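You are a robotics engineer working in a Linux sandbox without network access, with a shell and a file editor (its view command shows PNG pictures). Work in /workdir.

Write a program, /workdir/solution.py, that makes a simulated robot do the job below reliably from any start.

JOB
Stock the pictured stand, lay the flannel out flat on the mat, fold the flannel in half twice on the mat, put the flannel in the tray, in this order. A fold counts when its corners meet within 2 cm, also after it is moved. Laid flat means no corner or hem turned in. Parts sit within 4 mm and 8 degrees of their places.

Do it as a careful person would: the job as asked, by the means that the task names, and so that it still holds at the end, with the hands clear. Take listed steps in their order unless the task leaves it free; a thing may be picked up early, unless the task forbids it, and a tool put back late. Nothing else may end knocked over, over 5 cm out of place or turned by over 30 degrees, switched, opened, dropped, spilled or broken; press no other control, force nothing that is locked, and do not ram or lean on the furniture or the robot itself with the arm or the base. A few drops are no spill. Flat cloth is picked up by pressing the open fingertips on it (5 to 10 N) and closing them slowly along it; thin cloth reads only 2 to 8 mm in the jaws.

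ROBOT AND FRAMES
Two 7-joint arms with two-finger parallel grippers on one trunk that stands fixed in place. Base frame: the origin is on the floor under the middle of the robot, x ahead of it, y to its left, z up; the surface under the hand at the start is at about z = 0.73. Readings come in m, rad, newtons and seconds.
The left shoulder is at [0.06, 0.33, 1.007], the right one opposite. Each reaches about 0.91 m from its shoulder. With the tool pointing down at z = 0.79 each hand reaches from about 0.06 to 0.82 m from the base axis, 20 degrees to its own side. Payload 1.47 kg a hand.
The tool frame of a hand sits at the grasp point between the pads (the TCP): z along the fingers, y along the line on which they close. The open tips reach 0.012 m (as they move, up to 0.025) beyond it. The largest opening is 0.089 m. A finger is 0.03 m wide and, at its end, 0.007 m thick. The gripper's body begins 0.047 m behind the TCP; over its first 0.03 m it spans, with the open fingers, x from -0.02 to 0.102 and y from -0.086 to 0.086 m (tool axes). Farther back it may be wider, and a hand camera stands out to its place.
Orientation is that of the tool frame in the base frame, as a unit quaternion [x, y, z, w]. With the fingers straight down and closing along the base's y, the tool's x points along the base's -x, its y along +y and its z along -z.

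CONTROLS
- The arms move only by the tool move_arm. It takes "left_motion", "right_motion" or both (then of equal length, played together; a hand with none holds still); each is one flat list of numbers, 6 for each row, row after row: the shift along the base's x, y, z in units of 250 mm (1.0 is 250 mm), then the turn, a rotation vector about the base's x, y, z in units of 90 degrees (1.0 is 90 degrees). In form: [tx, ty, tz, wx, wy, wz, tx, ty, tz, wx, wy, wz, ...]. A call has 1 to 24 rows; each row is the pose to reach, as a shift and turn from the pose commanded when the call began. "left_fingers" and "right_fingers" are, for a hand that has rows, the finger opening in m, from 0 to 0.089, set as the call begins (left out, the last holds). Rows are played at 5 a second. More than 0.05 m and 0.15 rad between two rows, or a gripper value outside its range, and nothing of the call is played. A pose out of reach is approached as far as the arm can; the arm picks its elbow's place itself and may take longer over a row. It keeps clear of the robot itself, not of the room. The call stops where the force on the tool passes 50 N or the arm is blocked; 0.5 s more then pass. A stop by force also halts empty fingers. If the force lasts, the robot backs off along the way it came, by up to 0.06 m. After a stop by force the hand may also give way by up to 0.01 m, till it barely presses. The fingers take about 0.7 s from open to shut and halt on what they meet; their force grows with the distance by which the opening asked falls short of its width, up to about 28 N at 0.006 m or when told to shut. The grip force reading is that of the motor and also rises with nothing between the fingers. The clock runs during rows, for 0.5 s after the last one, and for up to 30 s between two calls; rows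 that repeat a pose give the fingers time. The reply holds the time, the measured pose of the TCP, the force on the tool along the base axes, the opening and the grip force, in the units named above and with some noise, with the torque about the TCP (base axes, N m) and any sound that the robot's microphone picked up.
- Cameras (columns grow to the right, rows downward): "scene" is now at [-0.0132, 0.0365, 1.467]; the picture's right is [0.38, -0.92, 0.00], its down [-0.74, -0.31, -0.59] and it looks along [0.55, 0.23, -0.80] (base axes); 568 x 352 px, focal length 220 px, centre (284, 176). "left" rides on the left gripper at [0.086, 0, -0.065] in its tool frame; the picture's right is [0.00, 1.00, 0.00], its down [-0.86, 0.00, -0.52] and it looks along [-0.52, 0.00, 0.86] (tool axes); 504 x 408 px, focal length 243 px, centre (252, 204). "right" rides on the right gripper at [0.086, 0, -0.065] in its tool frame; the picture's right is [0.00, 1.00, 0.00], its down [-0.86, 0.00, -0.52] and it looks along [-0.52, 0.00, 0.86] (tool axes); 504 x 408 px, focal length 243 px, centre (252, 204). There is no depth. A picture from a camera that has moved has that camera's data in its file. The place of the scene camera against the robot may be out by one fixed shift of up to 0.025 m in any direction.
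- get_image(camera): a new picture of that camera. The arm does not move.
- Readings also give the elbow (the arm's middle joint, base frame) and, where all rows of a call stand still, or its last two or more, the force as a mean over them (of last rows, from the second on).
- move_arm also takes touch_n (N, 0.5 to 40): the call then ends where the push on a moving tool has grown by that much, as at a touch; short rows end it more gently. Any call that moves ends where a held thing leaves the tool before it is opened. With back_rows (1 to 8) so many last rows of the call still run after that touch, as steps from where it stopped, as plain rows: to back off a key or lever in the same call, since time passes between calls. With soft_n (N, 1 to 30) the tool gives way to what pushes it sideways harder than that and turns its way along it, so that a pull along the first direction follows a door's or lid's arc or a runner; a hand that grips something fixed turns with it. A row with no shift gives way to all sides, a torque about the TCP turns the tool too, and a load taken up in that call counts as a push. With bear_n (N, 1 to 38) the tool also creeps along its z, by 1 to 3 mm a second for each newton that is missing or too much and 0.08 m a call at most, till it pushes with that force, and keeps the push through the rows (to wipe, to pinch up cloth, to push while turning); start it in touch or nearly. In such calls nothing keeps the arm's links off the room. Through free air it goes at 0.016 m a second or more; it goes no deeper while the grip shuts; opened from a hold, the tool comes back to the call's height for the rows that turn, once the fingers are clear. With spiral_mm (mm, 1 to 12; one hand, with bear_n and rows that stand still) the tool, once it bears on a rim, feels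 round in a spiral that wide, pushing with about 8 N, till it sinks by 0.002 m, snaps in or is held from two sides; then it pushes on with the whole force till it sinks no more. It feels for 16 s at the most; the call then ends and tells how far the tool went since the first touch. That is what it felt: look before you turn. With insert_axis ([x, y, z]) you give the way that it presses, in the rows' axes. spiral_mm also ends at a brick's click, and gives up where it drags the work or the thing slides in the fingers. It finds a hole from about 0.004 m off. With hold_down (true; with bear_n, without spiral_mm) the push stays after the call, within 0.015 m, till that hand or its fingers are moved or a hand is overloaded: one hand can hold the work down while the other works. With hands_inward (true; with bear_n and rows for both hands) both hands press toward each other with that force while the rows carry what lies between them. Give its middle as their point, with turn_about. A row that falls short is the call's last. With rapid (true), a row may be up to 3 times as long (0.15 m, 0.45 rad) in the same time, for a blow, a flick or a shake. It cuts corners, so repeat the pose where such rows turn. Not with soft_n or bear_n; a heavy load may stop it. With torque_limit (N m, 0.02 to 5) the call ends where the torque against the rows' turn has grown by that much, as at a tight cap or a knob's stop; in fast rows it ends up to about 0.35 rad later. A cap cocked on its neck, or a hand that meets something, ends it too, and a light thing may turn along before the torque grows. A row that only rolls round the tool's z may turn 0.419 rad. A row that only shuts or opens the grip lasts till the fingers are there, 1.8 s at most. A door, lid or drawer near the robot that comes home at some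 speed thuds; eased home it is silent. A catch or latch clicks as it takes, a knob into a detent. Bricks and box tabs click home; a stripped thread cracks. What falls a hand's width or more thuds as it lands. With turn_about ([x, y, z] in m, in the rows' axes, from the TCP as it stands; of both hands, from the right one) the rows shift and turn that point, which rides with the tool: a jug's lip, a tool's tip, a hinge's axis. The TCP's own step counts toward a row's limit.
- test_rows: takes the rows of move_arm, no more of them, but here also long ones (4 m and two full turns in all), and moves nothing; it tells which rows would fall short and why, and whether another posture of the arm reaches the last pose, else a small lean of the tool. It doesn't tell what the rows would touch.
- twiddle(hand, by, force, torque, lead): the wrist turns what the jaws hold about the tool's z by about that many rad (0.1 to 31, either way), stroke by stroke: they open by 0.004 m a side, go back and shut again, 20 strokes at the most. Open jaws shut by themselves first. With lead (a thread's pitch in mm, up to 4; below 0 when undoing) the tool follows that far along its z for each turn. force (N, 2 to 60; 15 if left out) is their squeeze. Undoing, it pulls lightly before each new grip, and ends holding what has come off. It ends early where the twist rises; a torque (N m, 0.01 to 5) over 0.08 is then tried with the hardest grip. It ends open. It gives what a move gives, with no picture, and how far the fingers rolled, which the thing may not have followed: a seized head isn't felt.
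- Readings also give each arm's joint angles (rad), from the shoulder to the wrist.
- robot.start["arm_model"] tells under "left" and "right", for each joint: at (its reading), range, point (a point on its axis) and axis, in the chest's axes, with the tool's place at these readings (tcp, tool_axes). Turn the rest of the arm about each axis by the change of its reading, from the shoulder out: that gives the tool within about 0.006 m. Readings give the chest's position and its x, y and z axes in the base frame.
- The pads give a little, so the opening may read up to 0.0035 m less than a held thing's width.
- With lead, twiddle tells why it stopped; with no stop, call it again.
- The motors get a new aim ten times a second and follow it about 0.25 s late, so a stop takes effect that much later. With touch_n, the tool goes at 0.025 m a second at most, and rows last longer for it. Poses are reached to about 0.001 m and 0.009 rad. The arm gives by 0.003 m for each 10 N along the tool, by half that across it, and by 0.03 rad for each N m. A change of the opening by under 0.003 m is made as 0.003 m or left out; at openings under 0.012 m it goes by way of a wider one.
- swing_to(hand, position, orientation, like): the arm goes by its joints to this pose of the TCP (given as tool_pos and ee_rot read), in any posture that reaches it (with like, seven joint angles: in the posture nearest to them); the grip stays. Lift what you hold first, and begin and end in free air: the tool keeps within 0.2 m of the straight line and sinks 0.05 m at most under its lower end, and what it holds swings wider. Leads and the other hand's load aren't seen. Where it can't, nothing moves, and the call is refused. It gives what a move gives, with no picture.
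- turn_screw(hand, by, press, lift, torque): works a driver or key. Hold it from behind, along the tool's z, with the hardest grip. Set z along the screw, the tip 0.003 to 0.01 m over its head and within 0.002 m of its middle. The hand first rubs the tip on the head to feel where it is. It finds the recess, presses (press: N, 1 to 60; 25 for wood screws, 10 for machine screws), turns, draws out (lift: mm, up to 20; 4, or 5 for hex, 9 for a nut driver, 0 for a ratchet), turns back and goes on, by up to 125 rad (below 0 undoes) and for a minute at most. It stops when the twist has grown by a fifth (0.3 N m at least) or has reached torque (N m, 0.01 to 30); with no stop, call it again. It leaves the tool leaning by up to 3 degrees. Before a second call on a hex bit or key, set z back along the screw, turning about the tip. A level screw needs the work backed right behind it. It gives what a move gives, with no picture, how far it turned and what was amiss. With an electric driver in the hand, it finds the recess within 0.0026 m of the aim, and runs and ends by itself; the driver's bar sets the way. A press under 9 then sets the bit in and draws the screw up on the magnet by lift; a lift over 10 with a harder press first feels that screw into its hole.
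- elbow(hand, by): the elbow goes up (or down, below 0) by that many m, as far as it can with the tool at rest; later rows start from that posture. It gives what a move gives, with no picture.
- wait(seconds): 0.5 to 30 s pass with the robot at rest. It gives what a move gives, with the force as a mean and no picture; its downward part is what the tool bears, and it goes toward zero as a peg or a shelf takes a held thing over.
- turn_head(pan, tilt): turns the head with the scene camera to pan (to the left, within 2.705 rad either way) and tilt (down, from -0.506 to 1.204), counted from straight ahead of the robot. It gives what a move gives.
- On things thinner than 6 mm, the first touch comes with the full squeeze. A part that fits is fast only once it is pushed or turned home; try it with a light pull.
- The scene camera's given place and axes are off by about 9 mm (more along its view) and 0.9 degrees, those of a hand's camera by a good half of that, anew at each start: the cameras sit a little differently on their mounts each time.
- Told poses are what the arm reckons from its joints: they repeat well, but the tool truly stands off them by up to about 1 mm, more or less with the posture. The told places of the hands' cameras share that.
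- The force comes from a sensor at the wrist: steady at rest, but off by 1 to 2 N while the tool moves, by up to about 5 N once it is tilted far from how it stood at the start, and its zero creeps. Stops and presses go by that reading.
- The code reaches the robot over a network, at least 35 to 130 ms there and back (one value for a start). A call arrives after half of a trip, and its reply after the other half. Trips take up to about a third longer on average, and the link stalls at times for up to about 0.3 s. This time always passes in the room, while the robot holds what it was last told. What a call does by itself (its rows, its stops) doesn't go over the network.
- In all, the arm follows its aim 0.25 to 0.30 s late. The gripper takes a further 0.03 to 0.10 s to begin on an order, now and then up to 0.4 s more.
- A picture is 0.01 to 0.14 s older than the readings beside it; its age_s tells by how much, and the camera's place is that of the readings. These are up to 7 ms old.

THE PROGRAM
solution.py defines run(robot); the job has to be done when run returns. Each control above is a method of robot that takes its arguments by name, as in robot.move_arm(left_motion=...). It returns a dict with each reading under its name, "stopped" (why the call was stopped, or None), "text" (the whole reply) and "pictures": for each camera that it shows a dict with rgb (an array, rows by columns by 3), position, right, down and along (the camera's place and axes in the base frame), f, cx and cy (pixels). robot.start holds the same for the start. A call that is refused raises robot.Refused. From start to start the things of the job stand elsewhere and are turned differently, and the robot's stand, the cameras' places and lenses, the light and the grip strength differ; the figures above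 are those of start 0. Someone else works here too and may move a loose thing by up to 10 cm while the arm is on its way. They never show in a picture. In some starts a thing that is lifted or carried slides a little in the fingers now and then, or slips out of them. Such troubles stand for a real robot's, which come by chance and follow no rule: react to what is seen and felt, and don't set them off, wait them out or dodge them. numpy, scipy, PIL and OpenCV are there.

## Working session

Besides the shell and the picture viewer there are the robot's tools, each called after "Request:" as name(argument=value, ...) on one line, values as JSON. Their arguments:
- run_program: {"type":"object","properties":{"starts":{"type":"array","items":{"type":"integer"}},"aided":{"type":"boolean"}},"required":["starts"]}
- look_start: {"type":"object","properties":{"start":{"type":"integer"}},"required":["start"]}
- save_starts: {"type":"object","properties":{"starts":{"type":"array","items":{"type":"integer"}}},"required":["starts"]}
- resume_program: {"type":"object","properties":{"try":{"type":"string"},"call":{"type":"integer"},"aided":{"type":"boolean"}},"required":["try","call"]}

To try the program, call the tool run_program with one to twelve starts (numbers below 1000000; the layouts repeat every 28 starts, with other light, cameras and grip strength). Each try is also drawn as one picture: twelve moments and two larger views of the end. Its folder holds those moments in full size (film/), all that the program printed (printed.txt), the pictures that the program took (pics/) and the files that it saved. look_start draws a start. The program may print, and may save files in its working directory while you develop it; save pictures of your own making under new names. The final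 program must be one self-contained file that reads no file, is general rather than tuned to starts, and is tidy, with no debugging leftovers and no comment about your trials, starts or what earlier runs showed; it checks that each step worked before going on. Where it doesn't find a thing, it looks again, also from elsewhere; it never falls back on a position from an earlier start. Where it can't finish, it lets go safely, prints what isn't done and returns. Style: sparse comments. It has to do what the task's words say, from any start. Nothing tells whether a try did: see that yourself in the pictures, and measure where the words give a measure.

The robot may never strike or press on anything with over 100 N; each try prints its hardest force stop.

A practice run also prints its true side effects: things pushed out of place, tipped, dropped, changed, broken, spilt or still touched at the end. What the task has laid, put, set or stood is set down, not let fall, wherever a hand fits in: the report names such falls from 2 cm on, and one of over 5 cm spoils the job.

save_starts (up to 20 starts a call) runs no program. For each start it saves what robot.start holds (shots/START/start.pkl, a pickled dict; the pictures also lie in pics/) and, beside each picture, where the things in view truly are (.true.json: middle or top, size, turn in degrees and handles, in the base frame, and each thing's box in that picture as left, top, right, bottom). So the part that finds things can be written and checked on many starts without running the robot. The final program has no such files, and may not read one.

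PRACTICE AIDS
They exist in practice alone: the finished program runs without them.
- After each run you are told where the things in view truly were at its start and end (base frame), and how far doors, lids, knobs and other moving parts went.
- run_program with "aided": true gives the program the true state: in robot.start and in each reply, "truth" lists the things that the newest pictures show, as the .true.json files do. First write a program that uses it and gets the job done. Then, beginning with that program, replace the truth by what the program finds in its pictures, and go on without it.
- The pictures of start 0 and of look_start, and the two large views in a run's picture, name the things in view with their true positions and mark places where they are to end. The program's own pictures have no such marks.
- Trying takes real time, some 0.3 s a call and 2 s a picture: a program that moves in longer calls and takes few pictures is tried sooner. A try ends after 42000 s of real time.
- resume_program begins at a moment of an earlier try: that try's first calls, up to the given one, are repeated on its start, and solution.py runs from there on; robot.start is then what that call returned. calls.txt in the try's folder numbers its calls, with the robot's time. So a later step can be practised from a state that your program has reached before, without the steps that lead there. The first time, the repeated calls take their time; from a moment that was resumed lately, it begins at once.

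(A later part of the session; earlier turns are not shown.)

```bash
cd /workdir && cat dev/exp_l2.py dev/lab.py dev/devtools.py dev/exp_c2.py dev/t_plan.py dev/build.sh dev/lg.sh dev/tops.py dev/zoom.py dev/z2.sh dev/corners.py dev/pm.py
```

```text
def close(f, pair, tag, watch=False):
    rig, bench, hands = f.rig, f.bench, sorted(pair); bite = pair[hands[0]].bite
    for h in hands[::-1]: bench.travel(h, pair[h].pose(TABLE + .035), fingers=bite.gap)
    rig.move({h: [pair[h].pose(TABLE + bite.top + .002)] for h in hands}, step=.012, rest=1)
    rig.stay(hands, 8, bear_n=6); snap(rig, tag + 'press', hands)
    for k, opening in enumerate(np.linspace(bite.gap, .012, 5)[1:]):
        rig.move({h: [rig.aim[h].moved(vec(pair[h].drift / 4, 0))] for h in hands}, fingers=opening, bear_n=6)
        if watch and k in (1, 2): snap(rig, tag + 'close%d' % k, hands)
    rig.stay(hands, 1, fingers=0); snap(rig, tag + 'shut', hands)
    f.holding = dict(pair)

def smooth(f, way, back, widest, height, tag, force=3, steps=5):
    rig = f.rig; hands = sorted(f.holding)
    anchors = {h: f.tips(h)[:2] - back * way for h in hands}; yaws = {h: rig.aim[h].yaw for h in hands}
    def pose(h, gap, z):
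        side = -np.sign(left_of(heading(yaws[h])) @ way)
        return Pose.by_point(vec(anchors[h], z), yaws[h], way * min(.2, height / (gap + .007)), (0, side * (gap / 2 + .0035), tip_reach(gap)))
    def level(h, gap):
        side = -np.sign(left_of(heading(yaws[h])) @ way)
        return rig.aim[h].point((0, side * (gap / 2 + .0035), tip_reach(gap)))[2]
    rig.stay(hands, 2, fingers=.028); f.holding = {}
    shift(rig, .03 * UP, hands, step=.015)
    rig.move({h: [pose(h, .012, TABLE + z) for z in (.04, height)] for h in hands}, step=.02, fingers=.012, rest=1)
    rig.stay(hands, 7, bear_n=force); snap(rig, tag + 'pin', hands)
    gaps = np.linspace(.012, widest, steps + 1)
    for k, (a, b) in enumerate(zip(gaps, gaps[1:])):
        rig.move({h: [pose(h, b, level(h, a))] for h in hands}, fingers=b, bear_n=force)
        if k in (1, 2, steps - 1): snap(rig, tag + 'sm%d' % min(k, 3), hands)
    shift(rig, .05 * UP, hands, step=.02, rest=1); snap(rig, tag + 'up', hands)

def fold(f, c, t, bite, drag, overlaps, tag, watch=False):
    way = unit(t[0] + t[1] - c[0] - c[1]); al = unit(c[1] - c[0])
    pair = {'left': Pinch.across('left', c[0], al, way, bite, 0, overlaps[0]), 'right': Pinch.across('right', c[1], -al, way, bite, 0, overlaps[1])}
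    close(f, pair, tag, watch)
    ends = {'left': t[0] - drag * way, 'right': t[1] - drag * way}
    f.carry({h: s[:-4] for h, s in f.folding(pair, ends, way, drag).items()}, way, .025, rest=2); snap(f.rig, tag + 'high')
    return pair, way, al

def land(f, pair, way, al, t, tag):
    ends = dict(zip(HANDS, t))
    excess = ((pair["right"].corner - pair["left"].corner) - (ends["right"] - ends["left"])) @ al
    ends = {h: ends[h] - s * al * excess / 2 for h, s in zip(HANDS, (1, -1))}
    f.carry({h: s[-4:-1] for h, s in f.folding(pair, ends, way, 0).items()}, way, .015, rest=2); snap(f.rig, tag + 'over')

def iron(f, places, way, tag):
    rig = f.rig
    rig.move({h: [Pose.by_point(vec(p - way * a, TABLE + up), rig.aim[h].yaw) for a, up in ((.02, .04), (.02, .02), (.008, .006))] for h, p in places.items()}, step=.012, rest=1, fingers=0)
    rig.stay(HANDS, 9, bear_n=6); snap(rig, tag + 'iron')
    shift(rig, .05 * UP, rest=2, step=.02); snap(rig, tag + 'ironed')

def run(robot):
    rig, bench = lab(robot, '019_start7'); f = Folder(bench)
    o1, o2, d2, t2, ir = {21: ((.012, .012), (.012, .012), .036, .02, True), 22: ((.045, .045), (.028, .012), .036, .02, False)}[RUN]
    c = corners()[:, :2]      # 0 far right, 1 near right, 2 near left, 3 far left
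    pair, way, al = fold(f, c[[0, 1]], c[[3, 2]], SINGLE, .17, o1, 'a')
    land(f, pair, way, al, corners()[[3, 2], :2], 'a')
    smooth(f, way, .045, .072, .005, 'a')
    if ir: iron(f, {'left': corners()[0, :2] + .012 * al, 'right': corners()[1, :2] - .012 * al}, way, 'a')
    c = corners()[:, :2]; bench.park('right')
    o = Outline(bench.view_of('left', (c[0] + c[1]) / 2 - .08 * way, .36, -PI / 2, .12), (c[0] + c[1]) / 2, .9, .004); b = o.box; print(o.size, b)
    bite = DOUBLE._replace(depth=d2, gap=d2 + .012, tilt=t2)
    pair, way, al = fold(f, b[[0, 1]], b[[3, 2]], bite, 0, o2, 'b', True)
    land(f, pair, way, al, b[[3, 2]] + corners()[3, :2] - c[3], 'b')
    smooth(f, way, .052, .084, .009, 'b')

import re, glob
RUN = int(os.path.basename(os.getcwd())[:3])
def lab(robot, source):
    rig = Rig(Spy(robot)); bench = Bench(rig)
    t = open('/workdir/runs/%s/log.txt' % source).read()
    for h, x in zip(HANDS, re.findall(r"array\((\[[^]]*\])\)", t[t.index('wall'):].split('\n')[0])): rig.mount[h] = np.array(eval(x))
    T = {}
    for f in sorted(glob.glob('/workdir/runs/%s/p*.pkl' % source)): T.update(pickle.load(open(f, 'rb'))['truth'])
    def th(shape, t, dy=0): return Thing(shape, np.array(t.get('centre', t.get('top')), float), turned(np.radians(t['yaw'] + dy)))
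    bench.note(th(MAT, T['mat'], 90)); bench.note(th(TRAY, T['tray'])); bench.note(th(LEAFLET, T['leaflet'], 90))
    bench.note(th(BOARD, T['polishing board'], 90)); bench.note(th(STAND, T['polishing stand']))
    bench.wall = bench[MAT].p[1] + 0.6
    print('wall', 0.6, rig.mount)
    return rig, bench
def corners(): return np.array(TRUTH['flannel']['own_corners'])
def snap(rig, tag, hands=HANDS):
    def call():
        for h in hands: rig.look(h)
    call.__code__ = call.__code__.replace(co_name='dbg' + tag)
    call()
    out = []
    for h in hands:
        q = rig.pose(h); tips = q.point([0, 0, tip_reach(rig.gap(h))])
        out.append('%s %s F%.1f Mx%.2f g%.1f' % (h[0], np.round((tips - TABLE * UP) * 1000, 1), rig.force(h)[2], q.rot.inv().apply(rig.now[h + '_moment'])[0], rig.gap(h) * 1000))
    print('%-7s' % tag, 't%.0f' % rig.now['t'], ' | '.join(out), cloth_truth()[10:])
def shift(rig, v, hands=HANDS, **o):
    return rig.move({h: [rig.aim[h].moved(np.asarray(v, float))] for h in hands}, **o)
# ---- development only
import builtins, os, pickle, time
np.set_printoptions(precision=4, suppress=True, linewidth=200)
START = int(os.getcwd().split('start')[-1].split('_')[0]) if 'start' in os.getcwd() else 0
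_log = open('log.txt', 'w') if 'runs' in os.getcwd() else None
def print(*a):
    builtins.print(*a, file=_log, flush=True)
TRUTH = {}
class Spy:
    """Logs calls and saves pictures."""
    STD = ('tool_pos', 'ee_rot', 'wrist_force', 'moment', 'finger_gap', 'finger_force', 'joint angles', 'elbow:', 'mean force', 'joints allow', 'chest', 'head pan', 'stops so far')
    def __init__(s, robot):
        s.r = robot; s.start = robot.start; s.Refused = robot.Refused; s.n = 0; s.last = robot.start; s.calls = open('trace.txt', 'w')
        TRUTH.update({t['name']: t for t in robot.start.get('truth', [])})
    def __getattr__(s, name):
        def call(**k):
            import sys
            f = sys._getframe(1); chain = []
            while f and len(chain) < 6:
                if f.f_code.co_name not in ('play', 'move', 'go', 'stay', 'look', '<module>', '<dictcomp>', '<listcomp>'): chain.append(f.f_code.co_name)
                if f.f_code.co_name == 'run': break
                f = f.f_back
            r = getattr(s.r, name)(**k); s.n += 1
            TRUTH.update({t['name']: t for t in r.get('truth', [])})
            extra = [l for l in r['text'].split('\n') if not l.startswith('t:') and not any(x in l[:32] for x in s.STD) and l != 'taken']
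            if name == 'get_image':
                p = r['pictures'][k['camera']]
                pickle.dump({**p, 'truth': {t['name']: t for t in r.get('truth', [])}, 'state': {a: b for a, b in s.last.items() if a not in ('pictures', 'truth', 'text')}, 'by': chain}, open('p%03d_%s_%s.pkl' % (s.n, k['camera'], chain[0]), 'wb'))
                line = k['camera']
            elif 't' in r:
                s.last = r
                line = 't=%.1f ' % r['t'] + str({a: b for a, b in k.items() if 'motion' not in a})
                for h in HANDS:
                    if h + '_motion' in k or k.get('hand') == h:
                        line += ' | %s %s F%s g%s/%s J%s' % (h[0], r[h + '_tool_pos'], r.get(h + '_mean force', r[h + '_wrist_force']), r[h + '_finger_gap'], r[h + '_finger_force'], np.round(r[h + '_joint angles'], 1).tolist())
            else: line = ''
            s.calls.write('%d %s %s %s %s\n' % (s.n, '<'.join(chain[:3]), name, line, extra or '')); s.calls.flush()
            if name != 'test_rows' and any(('out of reach' in l or 'passed its limit' in l or 'blocked' in l) for l in extra): print('!!', s.n, chain[:2], str(extra)[:200])
            return r
        return call

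NAMES = {'stand': 'polishing stand', 'tin': 'wax tin', 'lid': 'wax tin lid', 'block': 'buffing block', 'rouge': 'rouge bar', 'board': 'polishing board'}
def against_truth(t):
    T = TRUTH.get(NAMES.get(t.shape.name, t.shape.name))
    if not T: return ''
    return '[%s t%.1f/%d%s]' % (((t.p - T.get('centre', T.get('top'))) * 1000).round(1), np.degrees(t.tilt), T.get('tilt', 0),
                                '' if t.shape.form == 'disc' else ' y%.1f' % wrap(np.degrees(t.yaw) - T['yaw'], 0, 90))
def errors(bench):
    return '\n'.join('%s %.2f %s' % (s.name, t.score, against_truth(t)) for s, t in bench.things.items())
def cloth_truth():
    t = TRUTH.get('flannel')
    if not t: return ''
    return 'open %s top %s own %s' % (t['lies_open'], t['top_z'], ' '.join('%d,%d,%d' % tuple(np.round((np.array(c) - [0, 0, .73]) * 1000)) for c in t['own_corners']))
def debug_look(folder, tag):
    if not TRUTH: return
    def call():
        for h in (sorted(folder.holding) or HANDS): folder.rig.look(h)
    call.__code__ = call.__code__.replace(co_name='dbg' + tag)
    call()
    print(tag, cloth_truth(), [folder.rig.pose(h).point([0, 0, .0255]) for h in sorted(folder.holding)], [folder.rig.gap(h) for h in sorted(folder.holding)])
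def corner_truth(p):
    t = TRUTH.get('flannel')
    if not t: return ''
    c = np.array(t['own_corners']); k = np.argmin(norm(c[:, :2] - p))
    return 'c%d%s' % (k, np.round((c[k] - vec(p, TABLE)) * 1000).astype(int).tolist())

def probe(rig, bench):
    """Free-air reach tests."""
    bench.park('right')
    rig.go('left', Pose((.35, .33, .87), -PI / 2), rest=2)
    for y in (.2, .27, .33, .39, .45):
        print('left', y, [[int(rig.can_play({'left': [Pose.by_point((x, y, .74), -PI / 2, (lean, 0))]})) for x in (.2, .22, .24, .26, .28)] for lean in (-.3, -.15, 0, .1)])
    rig.move({'left': [Pose((.58, .1, .9), -PI)], 'right': [Pose((.28, .05, .9), 0.0)]}, rest=2)
    for y in (.2, .27, .31, .35, .39, .42):
        f = Hands(bench)
        r, c = f.routes({'left': [Stop(vec(.58, y), .11, -PI)], 'right': [Stop(vec(.27, y), .11, 0.0)]}, vec(0, 1))
        ok = rig.move(r, step=.02, rest=2, touch_n=6)
        print('cross', y, c, ok, r['right'][0].lean, rig.pose('right').p - r['right'][0].p, rig.now['left_elbow'], rig.now['right_elbow'], rig.force('right'))
        rig.robot.get_image(camera='scene')

def run(robot):
    rig = Rig(Spy(robot)); bench = Bench(rig)
    try:
        bench.survey()
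        print(errors(bench), '\nwall', bench.wall - bench[MAT].p[1], rig.mount)
        if START == 20:
            return probe(rig, bench)
        if START // 28 % 2:
            Stocker(bench).run()
        Folder(bench).run()
        print('DONE', rig.now['t'])
    except Exception:
        import traceback; print(traceback.format_exc()[-400:])
import sys; sys.path.insert(0,'/workdir/dev')
from t_cloth import *
class Stopped(Exception): pass
def plan_only(f):
    got={}
    def take_both(pair): got['pair']=pair; return False
    f.take_both=take_both
    return got
import builtins, lib
for s in map(int, sys.argv[1:] or range(28)):
    b=bench_of(s); b.wall=b[MAT].p[1]+.6; t0=time.time(); c=Clearer(b); out=['%2d'%s]
    tray=b[TRAY]; g=c.tray_goal(tray)
    if g: out.append('tray %.3f %.2f ->th %.2f in %.3f'%(norm(g.p-tray.p),wrap(g.yaw-tray.yaw),tray_heading(g),b[MAT].inset(footprint(g)).max())); b.note(g)
    else: out.append('tray stays th %.2f in %.3f'%(tray_heading(tray),b[MAT].inset(footprint(tray)).max()))
    L=b[LEAFLET]; L=b.note(Thing(LEAFLET,L.p,turned(wrap(L.yaw,0,PI))))
    if b[MAT].inset(footprint(L)).max()>-.005:
        turn=np.clip(-L.yaw,-.3,.3); goal=shifted(L,.039*heading(L.yaw+turn/2),turn)
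        P=[c.pusher(h,*(p.point([-.0855,side,-.1025]) for p in (L,goal))) for h,side in zip(HANDS,(.13,-.13))]
        out.append('push %s'%[p and (round(p[0].yaw,1),round(float(norm(p[0].lean)),2)) for p in P]); b.note(goal)
    st=b[STAND]; intr=b[MAT].inset(st.hull()).max()
    if intr>.02: b.note(shifted(st,(0,intr),0)); out.append('stand %.3f'%intr)
    f=Folder(b); spot=f.spot(); m,psi=spot; out.append('spot %s %.2f'%(np.round(m-b[MAT].p[:2],3),psi))
    C=np.array([m+turned(psi).apply([x*SIDE/2,y*SIDE/2,0])[:2] for x,y in ((-1,1),(-1,-1),(1,-1),(1,1))])
    pair={'left':Pinch.across('left',C[0],unit(C[1]-C[0]),heading(psi),SINGLE,0),'right':Pinch.across('right',C[1],unit(C[0]-C[1]),heading(psi),SINGLE,0)}
    r,cost=f.routes(f.laying(pair,spot,.311),heading(psi)); out.append('lay %.2f'%cost)
    O=type('O',(),{}); o=O(); o.corners=C; got=plan_only(f); logs=[]
    f.fold.__func__.__globals__['print']=lambda *a: logs.append(a)
    f.first_fold(o); _,cost,drag,ps=logs[-1]; out.append('f1 %.2f d%.2f %s'%(cost,drag,ps and [round(p[2],2) for p in ps]))
    w=unit(C[0]-C[1]); o.box=np.array([C[0],C[0]-w*.17,C[3]-w*.17,C[3]])-w*drag
    f.second_fold(o); _,cost,drag,ps=logs[-1]; out.append('f2 %.2f d%.2f %s'%(cost,drag,ps and [round(p[2],2) for p in ps]))
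    w=unit(C[3]-C[0]); B=o.box; o.box=np.array([B[3]-w*.17,B[2]-w*.17,B[2],B[3]])-w*drag
    Clearer.find_tray=lambda self: self.bench[TRAY]
    f.stow(o); out.append('stow %.2f'%logs[-1][1])
    builtins.print(' | '.join(out).replace('np.float64',''),'%.0fs'%(time.time()-t0),flush=True)
#!/bin/bash
# build.sh            -> final program;  build.sh exp.py -> dev program
cd /workdir
if [ -z "$1" ]; then cat src/*.py > solution.py; else cat src/*.py dev/devtools.py "$@" > solution.py; fi
python3 -c "import ast;ast.parse(open('solution.py').read())"
#!/bin/bash
# lg.sh run [width]: compact cloth log
sed -n '/^wall/,$p' /workdir/runs/$1/log.txt | tail -n +2 | sed 's/np.float64//g; s/array//g' | python3 -c "
import sys,re
for l in sys.stdin:
    l=re.sub(r'(\.\d\d\d)\d+',r'\1',l); l=re.sub(r' +',' ',l); l=l.replace('0.','.') if 0 else l
    print(l[:${2:-200}].rstrip())"
"""tops.py cols cell run... : the top views of the cloth, one row per run"""
import sys; sys.path.insert(0,'/workdir/dev')
from lib import *
cols=int(sys.argv[1]); px=int(sys.argv[2]); ims=[];lab=[]
for r in sys.argv[3:]:
    vs=[v for v in views_of('runs/'+r,'p*_left_view_of.pkl') if 'flannel' in v.truth]
    vs=[v for v in vs if norm(v.eye[:2]-v.truth['flannel']['centre'][:2])<.25]
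    for v in vs[-cols:] if cols<0 else vs[:cols]:
        T=v.truth['flannel']; pl=Plan(T['centre'],.46,.46/px,.732); im=pl.draw(v,v.rgb)[0]
        for k,q in enumerate(T['own_corners']):
            x=tuple(pl.pixel(v.on_plane(v.project(q),.732)).round().astype(int).tolist()); cv2.circle(im,x,2,(255,255,0)); cv2.putText(im,str(k),(x[0]+3,x[1]),0,.35,(255,255,0))
        ims.append(im);lab.append('%s %s %.2f'%(r.split('start')[1],v.file.split('/')[-1][:4],T['lies_open']))
    while len(ims)%cols: ims.append(np.zeros((px,px,3),np.uint8));lab.append('')
show(ims,cols,1,lab)
"""zoom.py half zoom run...: close-ups round the fingertips, one row per hand"""
import sys; sys.path.insert(0,'/workdir/dev')
from lib import *
half=int(sys.argv[1]); px=int(sys.argv[2]); tags=sys.argv[3].split(','); ims=[];lab=[]
for r in sys.argv[4:]:
    r=glob.glob('runs/%s*'%r)[0]
    for h in HANDS:
        for t in tags:
            ps=load(r+'/p*_%s_dbg%s.pkl'%(h,t))
            im=cv2.resize(ps[0]['rgb'][258-half:258+half,252-half:252+half],(px,px),interpolation=cv2.INTER_CUBIC) if ps else np.zeros((px,px,3),np.uint8)
            ims.append(im); lab.append('%s %s %s'%(r[5:8],h[0],t))
show(ims,len(tags),1,lab)
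#!/bin/bash
# z2.sh run half px tags1 tags2 ...: stacked close-ups
r=$1; h=$2; px=$3; shift 3; i=0
for t in "$@"; do python3 dev/zoom.py $h $px $t $r; cp view/a.png view/z$i.png; i=$((i+1)); done
python3 -c "
from PIL import Image
ims=[Image.open('view/z%d.png'%k) for k in range($i)];c=Image.new('RGB',(max(a.width for a in ims),sum(a.height for a in ims)));y=0
for a in ims: c.paste(a,(0,y)); y+=a.height
c.save('view/a.png')"
"""corners.py half px cols files...: close-ups of true corners seen in pictures"""
import sys, os; sys.path.insert(0,'/workdir/dev')
from lib import *
half=float(sys.argv[1]); px=int(sys.argv[2]); cols=int(sys.argv[3]); ims=[];lab=[]
for f in sys.argv[4:]:
    p=pickle.load(open(f,'rb')); v=View(p,np.zeros(6)); t=p['truth'].get('flannel')
    if not t: continue
    c=np.array(t['own_corners']); d=norm(c-v.eye); 
    px2=v.project(c); ok=(px2[:,0]>10)&(px2[:,0]<494)&(px2[:,1]>10)&(px2[:,1]<340)&(d<.22)
    if not ok.any(): continue
    k=np.argmin(np.where(ok,d,9))
    if c[k,2]<float(os.environ.get('ZMIN',0))+.73: continue
    h=int(half/d[k]*v.f)
    im=cv2.getRectSubPix(p['rgb'],(2*h,2*h),tuple(map(float,px2[k])))
    im=cv2.resize(im,(px,px),interpolation=cv2.INTER_CUBIC)
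    for j in range(4):
        q=(px2[j]-px2[k])*px/2/h+px/2
        cv2.circle(im,tuple(q.round().astype(int).tolist()),3,(255,255,0),1)
    ims.append(im); lab.append('%s %s c%d z%d'%(f.split('/')[1][9:],f.split('/')[2][:6],k,(c[k,2]-.73)*1000))
show(ims,cols,1,lab)
import sys,pickle
from PIL import Image
sys.path.insert(0,'/workdir/dev')
from mont import mont
fs=sys.argv[3:]
mont([Image.fromarray(pickle.load(open(f,'rb'))['rgb']) for f in fs],'/workdir/view/a.png',int(sys.argv[1]),float(sys.argv[2]),[f.split('/',1)[1][:-4] for f in fs])
```

```bash
cd /workdir && cat src/30_stand.py
```

```text
# ---------------------------------------------------------------- stocking the stand

Grasp = namedtuple("Grasp", "pose width cost")
SURE = 0.6
LID_RISE = 0.005


def grasps(thing):
    """Ways of taking a thing by two opposite sides."""
    axes, size = thing.rot.as_matrix().T, thing.shape.size
    upper = np.argmax(np.abs(axes[:, 2]))
    top = axes[upper] * np.sign(axes[upper, 2])
    if thing.shape.form != "disc":
        sides = [(sign * axes[k], size[k]) for k in range(3) for sign in (-1, 1) if k != upper and size[k] < OPEN]
    elif upper == 2:
        sides = [(thing.rot.apply(vec(heading(a), 0)), size[0]) for a in np.arange(24) * PI / 12]
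    else:
        top = unit(UP - axes[2] * axes[2, 2])
        sides = [(sign * np.cross(top, axes[2]), size[0]) for sign in (-1, 1)]
    pitches = (0, -0.2, 0.2, -0.4, 0.4) + ((-0.7, 0.7, -0.95, 0.95) if upper != 2 else ())
    depths = [depth for depth in (0.024, 0.02, 0.016, 0.012, 0.0085, 0.006, 0.003) if 0.1 * size[upper] < depth < size[upper]]
    sides = [(across, width, 0.6 * abs(across[2])) for across, width in sides] + [
        (unit(across * [1, 1, 0]), width, 1 + 5 * abs(across[2])) for across, width in sides if 0.05 < abs(across[2]) < 0.35]
    for (across, width, cost), pitch, depth in itertools.product(sides, pitches, depths):
        along = Rot.from_rotvec(across * pitch).apply(-unit(top - across * (top @ across)))
        p = thing.p + top * (size[upper] / 2 - depth) - along * tip_reach(width)
        pose = Pose.of(p, Rot.from_matrix(np.column_stack([np.cross(across, along), across, along])), azimuth("left", p) - PI)
        yield Grasp(pose, width, cost + 2 * abs(pitch) + 1.2 * np.log(depths[0] / depth))


def gripped(thing, pose):
    """A thing in the tool's frame, once the pads have squared it up."""
    held = thing.inside(pose)
    axes = held.rot.as_matrix().T
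    across = axes[np.argmax(np.abs(axes[:, 1]))]
    if thing.shape.form == "disc":
        across = unit([0, 1, 0] - axes[2] * axes[2, 1])
    return Thing(thing.shape, held.p * [1, 0, 1], Rot.from_rotvec(np.cross(across, [0, np.sign(across[1]), 0])) * held.rot)


def twins(thing):
    """The turns in which a thing takes up the same room."""
    count = 24 if thing.shape.form == "disc" else {STAND: 1, BLOCK: 2, ROUGE: 4}[thing.shape]
    flips = [Rot.identity()] + ([Rot.from_rotvec([PI, 0, 0])] if thing.shape is ROUGE else [])
    return [Thing(thing.shape, thing.p, thing.rot * turned(2 * PI * k / count) * flip) for k in range(count) for flip in flips]


def carrying(held, target):
    """The tool pose that brings a held thing to a target."""
    rot = target.rot * held.rot.inv()
    p = target.p - rot.apply(held.p)
    return Pose.of(p, rot, azimuth("left", p) - PI)


def slant_between(a, b):
    return np.arccos(min(1.0, abs(a.axis @ b.axis) if a.shape is ROUGE else a.axis @ b.axis))


class Stocker:
    """Puts the parts into the stand with the left hand."""

    def __init__(self, bench):
        self.bench, self.rig, self.seated = bench, bench.rig, {}
        self.held, self.width, self.shunned = None, 0.0, []

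    # ---- seeing

    def note_stand(self, stand):
        self.bench.note(stand)
        for part in self.seated.values():
            self.bench.note(part.carried_by(stand))

    def seat(self, shape):
        """Where a part belongs."""
        if shape is LID:
            tin = self.bench[TIN]
            return Thing(LID, tin.point(UP * ((TIN.size[2] - LID.size[2]) / 2 + LID_RISE)), self.bench[STAND].rot)
        z = STAND.size[2] / 2 - POCKET_DEPTH + shape.size[2] / 2
        return Thing(shape, (POCKET_X[shape.name], 0, z), Rot.identity()).carried_by(self.bench[STAND])

    def close_views(self, place, height):
        yaw = self.rig.aim["left"].yaw
        turn = 1.1 if yaw - azimuth("left", place) < -2.6 else -1.1
        return [self.bench.view_of("left", place, height, yaw + extra, 0.4) for extra in (0, turn)]

    def search(self, shape, views, middle, size):
        if shape is STAND:
            return find_stand(views, middle, size)
        others = [self.bench[other] for other in self.seated if other is not shape]
        return find_part(shape, [view.without(others) for view in views], middle, size)

    def inspect(self, shape):
        """Finds a thing afresh from close by; where it is gone, looks for it from higher up and from other sides."""
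        bench, place = self.bench, self.bench[shape].p
        for attempt in range(6):
            views = self.close_views(place, 0.25 if shape is STAND else 0.2)
            thing = self.search(shape, views, place, 0.34)
            print("inspect", shape.name, thing.score, against_truth(thing))
            if thing.score > SURE and norm((thing.p - place)[:2]) < 0.045:
                self.note_stand(thing) if shape is STAND else bench.note(thing)
                return thing, views
            if thing.score <= SURE:
                spots = [place[:2]] + [bench[BOARD].p[:2] + [x, y - 0.1 * (attempt // 2)] for x, y in ((0.1, 0), (-0.08, 0))]
                views = [bench.view_of("left", spot, 0.34, -0.5 - k - attempt % 3, 0.2) for k, spot in enumerate(spots)]
                thing = self.search(shape, views, bench[BOARD].p - [0, 0.1 * (attempt // 2), 0], 0.7)
            place = thing.p
        raise Trouble(f"the {shape.name} was not found")

    def in_hand(self, view):
        """Measures how the held thing sits in the fingers; False if it is not seen there."""
        pose, view = self.rig.pose("left"), view.masked(view.blank())
        tool = np.kron(np.eye(2), pose.rot.as_matrix())
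        trust = tool @ np.diag([2e5, 2e5, 2e5, 3e4, 50, 3e4]) @ tool.T
        best = fit(self.held.carried_by(pose), [view], (5, 4, 3, 2, 2, 1.5), trust)
        if best.score < 0.75:
            slides = [Thing(self.held.shape, self.held.p + [x, 0, z], Rot.from_rotvec([0, pitch, 0]) * self.held.rot)
                      for x, z, pitch in grid((-0.005, 0, 0.005), (0, 0.005, 0.01), (-0.3, -0.15, 0, 0.15, 0.3))]
            other = best_of(fit(slide.carried_by(pose), [view], (8, 6, 4, 3, 2, 1.5), trust) for slide in slides)
            best = other if other.score > best.score + 0.05 else best
        print("in hand", best.shape.name, best.score, (best.inside(pose).p - self.held.p) * 1000,
              np.degrees((best.inside(pose).rot * self.held.rot.inv()).as_rotvec()), against_truth(best))
        if best.score > 0.45:
            self.held = best.inside(pose)
        return best.score > 0.45

    def check_stand(self, view):
        """Measures the stand again; False if it is no longer about there."""
        load = [self.held.carried_by(self.rig.pose("left"))] if self.held else []
        view = view.without(load + [self.bench[shape] for shape in self.seated])
        stand = fit(self.bench[STAND], [view], (8, 6, 4, 3, 2, 2, 1.5), np.diag([1e3, 1e3, 1e6, 1e5, 1e5, 10]))
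        print("check stand", stand.score, (stand.p - self.bench[STAND].p) * 1000, against_truth(stand))
        if stand.score > SURE:
            self.note_stand(stand)
        return stand.score > SURE

    def sits(self, shape, views):
        """Whether the pictures show the top of a part where it belongs."""
        seat, others = self.seat(shape), [self.bench[other] for other in self.seated if other is not shape]
        top = Shape(shape.name, shape.form, shape.size, 0, shape.edges[shape.edges[:, 2] > (-1 if shape is LID else 0)])
        nearer = [view.without(thing for thing in others if thing.shape is not TIN and norm(thing.p - view.eye) < norm(seat.p - view.eye)) for view in views]
        seen = fit(Thing(top, seat.p, seat.rot), nearer, (5, 4, 3, 2, 1.5), np.diag([1e5, 1e5, 1e6, 3e3, 3e3, 100]))
        print("sits", shape.name, seen.score, (seen.p - seat.p) * 1000, np.degrees(slant_between(seen, seat)), against_truth(seat))
        return seen.score > 0.5 and norm(seen.p - seat.p) < 0.004 and slant_between(seen, seat) < 0.12

    # ---- planning

    def strain(self, pose, width, shape, play):
        """How awkward a pose with the fingers round a thing is; None if the hand does not fit or reach there."""
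        skip = [shape] + ([TIN] if shape is LID and norm(pose.p - self.bench[TIN].p) < 0.05 else [])
        gap = min(OPEN, width + play)
        if not within_reach("left", pose) or self.bench.hand_room(pose, gap, width, skip=skip) < 0:
            return None
        room = self.bench.hand_room(pose, gap, width, skip=skip + [BOARD, STAND], floor=0)
        failed = sum(norm(pose.p - other.p) < 0.02 and (pose.rot * other.rot.inv()).magnitude() < 0.35 for other in self.shunned)
        return 2 * failed + (1 - rises(room, 0, 0.015)) + (1 - rises(wrist_slack("left", pose), 0.3, 0.8)) + 2 * (1 - rises(reach_slack("left", pose), 0, 0.04))

    def placing(self, held, width, targets, start, most_lean):
        """The easiest pose that sets a held thing on one of the targets, with its cost and that target."""
        options = [(carrying(held, target), target) for target in targets]
        options = sorted(((0.25 * abs(pose.yaw - start.yaw) + 2 * norm(pose.lean), pose, target) for pose, target in options
                          if norm(pose.lean) < most_lean), key=lambda option: option[0])
        best = (np.inf, None, None)
        for cost, pose, target in options:
            if cost > best[0]:
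                break
            strain = self.strain(pose, width, held.shape, 0.01)
            if strain is not None and cost + strain < best[0]:
                best = (cost + strain, pose, target)
        return best

    def plan(self, thing, targets, most_lean):
        """The easiest grasp that also allows setting the thing on one of the targets."""
        yaw, best = self.rig.aim["left"].yaw, (np.inf, None)
        ranked = sorted((grasp._replace(cost=grasp.cost + 0.08 * abs(grasp.pose.yaw - yaw)) for grasp in grasps(thing)), key=lambda grasp: grasp.cost)
        for grasp in ranked:
            if grasp.cost > best[0]:
                break
            strain = self.strain(grasp.pose, grasp.width, thing.shape, 0.014)
            if strain is not None and grasp.cost + strain < best[0]:
                cost = grasp.cost + strain + self.placing(gripped(thing, grasp.pose), grasp.width, targets, grasp.pose, most_lean)[0]
                best = min(best, (cost, grasp), key=lambda option: option[0])
        return best[1]

    def free_places(self, shape, near):
        """A part upright in all turns on the most open spot of the board."""
        board = self.bench[BOARD]
        spots = board.point(grid(np.arange(-0.12, 0.121, 0.01), np.arange(-0.06, 0.061, 0.01), [0.005 + shape.size[2] / 2]))
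        room = np.min([thing.distance(spots) for other, thing in self.bench.things.items() if other not in (shape, BOARD, MAT)], 0)
        spot = spots[np.argmax(np.minimum(room, 0.07) - 0.1 * norm(spots - near))]
        return [twin for yaw in ([0] if shape.form == "disc" else np.arange(4) * PI / 8) for twin in twins(Thing(shape, spot, turned(yaw)))]

    def firm_place(self, stand):
        """The nearest place off the mat where the board bears the stand under all its pockets; None if it had best stay."""
        bench, board, options = self.bench, self.bench[BOARD], []
        for x, y, turn in grid(np.arange(-0.13, 0.131, 0.01), np.arange(-0.07, 0.071, 0.01), np.arange(-1.6, 1.61, 0.2)):
            place = Thing(STAND, vec(board.point([x, y, 0])[:2], BOARD_TOP + STAND.size[2] / 2), turned(stand.yaw + turn))
            shift = norm((place.p - stand.p)[:2])
            options.append((shift + 0.06 * abs(turn) + 0.04 * (shift > 0.046 or abs(turn) > 0.5), place))
        best = (self.in_the_way(stand) - 0.04 if self.is_firm(stand) else np.inf, None)
        for cost, place in sorted(options, key=lambda option: option[0]):
            if cost > best[0]:
                break
            if self.is_firm(place, 0.004):
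                hull = place.hull()
                room = min(bench[shape].distance(hull).min() for shape in PARTS)
                cost += 3 * max(0, 0.035 - room) + self.in_the_way(place)
                if room > 0.008 and cost < best[0] and self.plan(stand, [place], 0.45):
                    best = (cost, place)
        return best[1]

    def in_the_way(self, stand):
        return 6 * max(0, self.bench[MAT].inset(stand.hull()).max() - 0.012)

    def is_firm(self, stand, margin=0.0):
        feet = stand.point([(-0.08, -0.015, 0), (-0.08, 0.015, 0), (0.08, -0.01, 0), (0.08, 0.01, 0)])
        borne = self.bench[BOARD].inset(feet).min() > margin or stand.p[2] < BOARD_TOP + 0.004
        return stand.tilt < 0.03 and borne and norm((feet - SHOULDER["left"])[:, :2]).max() < 0.67 - 2 * margin

    # ---- handling

    def holds(self):
        if self.held and self.rig.gap("left") < self.width - 0.007:
            self.bench.note(self.held.carried_by(self.rig.pose("left")))
            self.held = None
        return self.held is not None

    def take(self, thing, views, grasp):
        """Grips a thing, after a last look at it from just above."""
        rig, gap = self.rig, min(OPEN, grasp.width + 0.014)
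        if not self.bench.travel("left", grasp.pose.backed(0.045), fingers=min(OPEN, gap + 0.02)):
            self.shunned.append(grasp.pose)
            return False
        view = rig.look("left")
        seen = fit(thing, [view], (6, 4, 3, 2), np.diag([1e5, 1e5, 1e7, 1e3, 1e3, 10]))
        print("last look", seen.score, (seen.p - thing.p) * 1000, against_truth(seen))
        if seen.score < 0.5 or norm(seen.p - thing.p) > 0.004:
            return False
        thing, held = fit(thing, views + [view], (3, 2, 1.5), RESTING if thing.level else LOOSE), thing.inside(grasp.pose)
        pose = carrying(held, thing)
        rig.go("left", pose.backed(0.028), fingers=gap, rest=2)
        if not rig.go("left", pose, step=0.004, rest=2, touch_n=5) and norm(rig.pose("left").p - pose.p) > 0.003:
            self.shunned.append(grasp.pose)
            rig.go("left", grasp.pose.backed(0.045))
            return False
        rig.stay("left", 2, fingers=grasp.width + 0.004)
        rig.stay("left", 3, fingers=grasp.width - 0.012)
        print("gripped", rig.gap("left"), rig.force("left"))
        if abs(rig.gap("left") - grasp.width) > 0.007:
            rig.stay("left", 2, fingers=gap)
            rig.go("left", pose.backed(0.045))
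            return False
        self.held, self.width = gripped(thing, rig.pose("left")), rig.gap("left")
        rig.go("left", pose.moved(0.012 * UP), step=0.004, rest=2)
        return self.holds()

    def let_go(self):
        pose = self.rig.pose("left")
        thing = self.bench.note(self.held.carried_by(pose))
        self.rig.stay("left", 3, fingers=self.width + 0.011)
        self.held = None
        self.rig.go("left", pose.backed(0.03), pose.backed(0.03).moved(0.02 * UP), step=0.012, rest=2)
        return thing

    def lower(self, pose, past):
        """Lowers the held thing toward a pose till it is borne. Returns how far above the pose it stopped."""
        self.rig.go("left", pose.moved(-past * UP), step=max(0.0013, past / 40), rest=1, touch_n=3)
        return self.rig.pose("left").p[2] - pose.p[2]

    def set_down(self, targets):
        """Sets the held thing on one of the targets, or as it is where it is if none can be reached."""
        rig = self.rig
        if self.held.shape is not STAND:
            self.in_hand(rig.look("left"))
        pose = self.placing(self.held, self.width, targets, rig.aim["left"], 1.0)[1]
        if pose is None:
            load = self.held.carried_by(rig.aim["left"])
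            shift = vec((targets[0].p - load.p)[:2], BOARD_TOP - load.hull()[:, 2].min())
            pose = rig.aim["left"].moved(shift)
        arrived = self.bench.travel("left", pose.moved(0.012 * UP), self.held)
        if self.holds():
            self.lower(pose if arrived else rig.pose("left"), 0.015 if arrived else 0.15)
            self.let_go()

    def aim_at(self, shape):
        return self.placing(self.held, self.width, twins(self.seat(shape)), self.rig.aim["left"], 0.5)[1]

    def hover(self, shape):
        """Holds the part beside its place and measures both in one picture. Returns whether both were seen."""
        bench, pose = self.bench, self.aim_at(shape)
        if pose is None:
            return False
        spots = [pose.moved(vec(ahead * heading(pose.yaw), up)) for ahead in (0.05, 0.025, 0) for up in np.arange(0.022, 0.07, 0.006)]
        for spot in spots:
            points = spot.point(np.vstack([hand_points(round(self.width, 3), 0), self.held.hull()]))
            if within_reach("left", spot) and bench.room(points, [shape]) > 0.006:
                bench.travel("left", spot, self.held)
                break
        if not self.holds():
            return False
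        view = self.rig.look("left")
        return self.in_hand(view) and self.check_stand(view)

    def line_up(self, shape, depth):
        """Brings the part just over its place, correcting for slides. Returns the pose that seats it."""
        for attempt in range(3):
            pose, before = self.aim_at(shape), self.held
            if pose is None:
                return None
            above = pose.moved(self.bench[STAND].axis * (depth + 0.004))
            if attempt == 0:
                self.bench.travel("left", above, self.held)
            if not (self.rig.settle("left", above) and self.holds() and self.in_hand(self.rig.look("left"))):
                return None
            if norm(self.held.p - before.p) < 0.001 and slant_between(self.held, before) < 0.03:
                self.held = before
                return pose
        return None

    def insert(self, shape):
        """Sinks the held part into its pocket, or the lid onto the tin, feeling for the way in if it meets the rim."""
        rig, depth = self.rig, LID.size[2] - LID_RISE if shape is LID else POCKET_DEPTH
        pose = self.hover(shape) and self.line_up(shape, depth)
        if not pose:
            return False
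        left = self.lower(pose, 0.004)
        print("lowered", shape.name, left, rig.force("left"))
        if left > 0.0035:
            rig.stay("left", 2, bear_n=10, spiral_mm=4, insert_axis=(-self.bench[STAND].axis).tolist())
            left = rig.pose("left").p[2] - pose.p[2]
            print("spiral", left, rig.sounds)
        if left > 0.0035:
            rig.go("left", rig.pose("left").moved(0.02 * UP), step=0.005, rest=2)
            return False
        if self.holds():
            self.let_go()
        self.seated[shape] = self.seat(shape).inside(self.bench[STAND])
        self.note_stand(self.bench[STAND])
        view = rig.look("left")
        if self.check_stand(view) and self.sits(shape, [view]) or self.sits(shape, self.inspect(STAND)[1]):
            return True
        del self.seated[shape]
        return False

    def press_lid(self):
        """Presses the middle of the lid with the shut fingertips till it snaps home."""
        rig = self.rig
        for attempt in range(3):
            if "snap" in rig.sounds:
                return True
            if attempt and not self.sits(LID, self.inspect(STAND)[1]):
                return False
            top, yaw = self.bench[LID].point(UP * LID.size[2] / 2), rig.aim["left"].yaw
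            poses = [Pose.by_point(top, yaw + turn, lean * unit((top - SHOULDER["left"])[:2])) for lean, turn in grid((0, 0.15, 0.3), (0, 1, -1, 2, -2))]
            pose = next((pose for pose in poses if self.strain(pose, 0.0, LID, 0.0) is not None), poses[0])
            if self.bench.travel("left", pose.moved(0.015 * UP), fingers=0):
                rig.go("left", pose.moved(-0.006 * UP), step=0.002, rest=1, touch_n=4)
                print("lid touch", rig.pose("left").p[2] - pose.p[2])
                for force in (15, 27, 38, 38):
                    if "snap" not in rig.sounds:
                        rig.stay("left", 5, bear_n=force, insert_axis=[0, 0, -1])
                        print("press", force, rig.pose("left").p[2] - pose.p[2], rig.force("left"), rig.sounds)
                rig.go("left", pose.moved(0.03 * UP), step=0.01, rest=2)
        return "snap" in rig.sounds or self.sits(LID, self.inspect(STAND)[1])

    def steady_stand(self):
        """A stand that hangs over the board's edge would rock or be in the flannel's way, so it is set further onto the board."""
        for _ in range(4):
            stand, views = self.inspect(STAND)
            place = self.firm_place(stand)
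            if place is None:
                return
            print("moving stand", place.p - stand.p, place.yaw - stand.yaw)
            if self.take(stand, views, self.plan(stand, [place], 0.45)):
                self.set_down([place])

    def stock(self, shape):
        for _ in range(6):
            thing, views = self.inspect(shape)
            grasp = self.plan(thing, twins(self.seat(shape)), 0.45) if slant_between(thing, self.seat(shape)) < 0.7 else None
            straight_in = grasp is not None
            grasp = grasp or self.plan(thing, self.free_places(shape, thing.p), 1.0)
            if grasp is None:
                raise Trouble(f"there is no room to grip the {shape.name}")
            print("grasp", shape.name, straight_in, grasp.pose.p, grasp.pose.yaw, grasp.pose.lean, grasp.width, grasp.cost)
            if not self.take(thing, views, grasp):
                continue
            self.rig.sounds = ""
            if straight_in and self.insert(shape):
                if shape is not LID or self.press_lid():
                    return
                del self.seated[LID]
            if self.holds():
                self.set_down(self.free_places(shape, self.rig.pose("left").p))
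            if straight_in:
                self.inspect(STAND)
        raise Trouble(f"the {shape.name} could not be put into its place")

    def run(self):
        self.steady_stand()
        for _ in range(3):
            for shape in PARTS:
                if shape not in self.seated:
                    self.stock(shape)
            views = self.inspect(STAND)[1]
            self.seated = {shape: part for shape, part in self.seated.items() if shape is TIN or self.sits(shape, views)}
            if len(self.seated) == len(PARTS):
                return
        raise Trouble("the parts do not stay in their places")
```

```bash
cd /workdir && ls runs | tail -20; for r in runs/019_*; do echo "== $r"; grep -E "^(pinch|fold plan|stow plan|over|in |outline|DONE|Trouble)" $r/log.txt | sed -n '/fold plan/,$p' | sed 's/np.float64//g; s/array//g' | cut -c1-170 | grep -v "^over\|^in " | cut -c1-150; done 2>/dev/null | sed -E 's/(\.[0-9]{4})[0-9]+/\1/g' | awk '/^pinch/{printf "%s:%s ", substr($2,1,1), $3; next} /^fold plan|^stow plan/{printf "[%s] ", $1; next} {print}'
```

```text
013_start89
014_start89
015_start89
016_start89
017_start89
018_start89
019_start0
019_start1
019_start10
019_start14
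019_start2
019_start20
019_start22
019_start23
019_start3
019_start6
019_start60
019_start7
020_start7
021_start7
== runs/019_start0
[fold] r:0.0023 l:0.002 outline 0.501 uneven 187.2 [0.1711 0.348 ] open 0.49 top 0.753 own 625,235,23 643,223,11 312,242,1 311,239,14
[fold] r:0.006 l:0.0029 outline 0.263 uneven 247.1 [0.1753 0.1738] open 0.26 top 0.749 own 640,242,3 641,228,9 624,251,4 638,252,10
[stow] r:0.0052 l:0.004 outline 0.273 uneven 243.6 [0.1812 0.1792] open 0.27 top 0.774 own 536,-49,8 513,-74,5 507,-37,7 523,-36,10
DONE 461.0
== runs/019_start1
== runs/019_start10
[fold] r:0.0032 l:0.0028 outline 0.504 uneven 170.7 [0.1717 0.3428] open 0.51 top 0.746 own 300,329,16 621,349,16 627,352,1 292,325,1
[fold] r:0.012 l:0.0108 outline 0.255 uneven 249.6 [0.1744 0.1707] open 0.26 top 0.751 own 584,338,7 577,347,10 583,346,1 446,214,15
[stow] r:0.0028 l:0.0048 outline 0.268 uneven 245.1 [0.1772 0.1792] open 0.27 top 0.754 own 551,29,11 543,40,14 544,45,5 525,36,19
DONE 491.4
== runs/019_start14
[fold] r:0.003 l:0.0033 outline 0.485 uneven 174.0 [0.1669 0.3396] open 0.52 top 0.748 own 240,295,17 236,296,3 570,289,5 563,282,18
[fold] outline 0.467 uneven 178.4 [0.1644 0.3379] open 0.52 top 0.748 own 240,295,17 236,296,3 570,289,5 563,282,18
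== runs/019_start2
[fold] r:0.0031 l:0.0028 outline 0.514 uneven 171.5 [0.1712 0.3462] open 0.51 top 0.747 own 582,369,13 247,376,16 247,383,3 582,365,1
[fold] outline 0.498 uneven 170.7 [0.1687 0.3443] open 0.51 top 0.747 own 582,369,13 247,376,16 247,383,3 582,365,1
== runs/019_start20
== runs/019_start22
== runs/019_start23
== runs/019_start3
== runs/019_start6
[fold] r:0.0029 l:0.0029 outline 0.498 uneven 182.0 [0.1724 0.3448] open 0.5 top 0.748 own 279,271,16 277,270,1 610,255,3 586,261,1
[fold] r:0.0035 l:0.004 outline 0.264 uneven 246.6 [0.1739 0.1776] open 0.27 top 0.753 own 615,258,16 595,258,23 608,253,1 592,264,1
[stow] r:0.004 l:0.004 outline 0.270 uneven 244.5 [0.1752 0.1917] open 0.28 top 0.755 own 522,-77,6 472,-59,25 494,-57,6 484,-50,5
DONE 422.5
== runs/019_start60
[fold] r:0.0029 l:0.0029 outline 0.502 uneven 179.6 [0.1736 0.3516] open 0.5 top 0.748 own 325,296,12 319,280,1 648,282,1 633,293,1
[fold] r:0.0031 l:0.0108 outline 0.255 uneven 249.4 [0.1788 0.1684] open 0.27 top 0.758 own 646,307,10 571,236,15 661,283,1 653,295,1
[stow] r:0.0036 l:0.012 outline 0.268 uneven 245.2 [0.1833 0.1758] open 0.26 top 0.77 own 569,18,21 523,-4,26 565,-10,9 560,3,5
DONE 517.7
== runs/019_start7
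[fold] r:0.0027 l:0.0027 outline 0.507 uneven 170.6 [0.17   0.3447] open 0.52 top 0.747 own 596,301,14 268,301,17 264,309,1 599,295,4
[fold] r:0.0036 outline 0.480 uneven 184.5 [0.1685 0.3373] open 0.49 top 0.747 own 581,295,14 253,291,17 249,291,1 584,290,4
```

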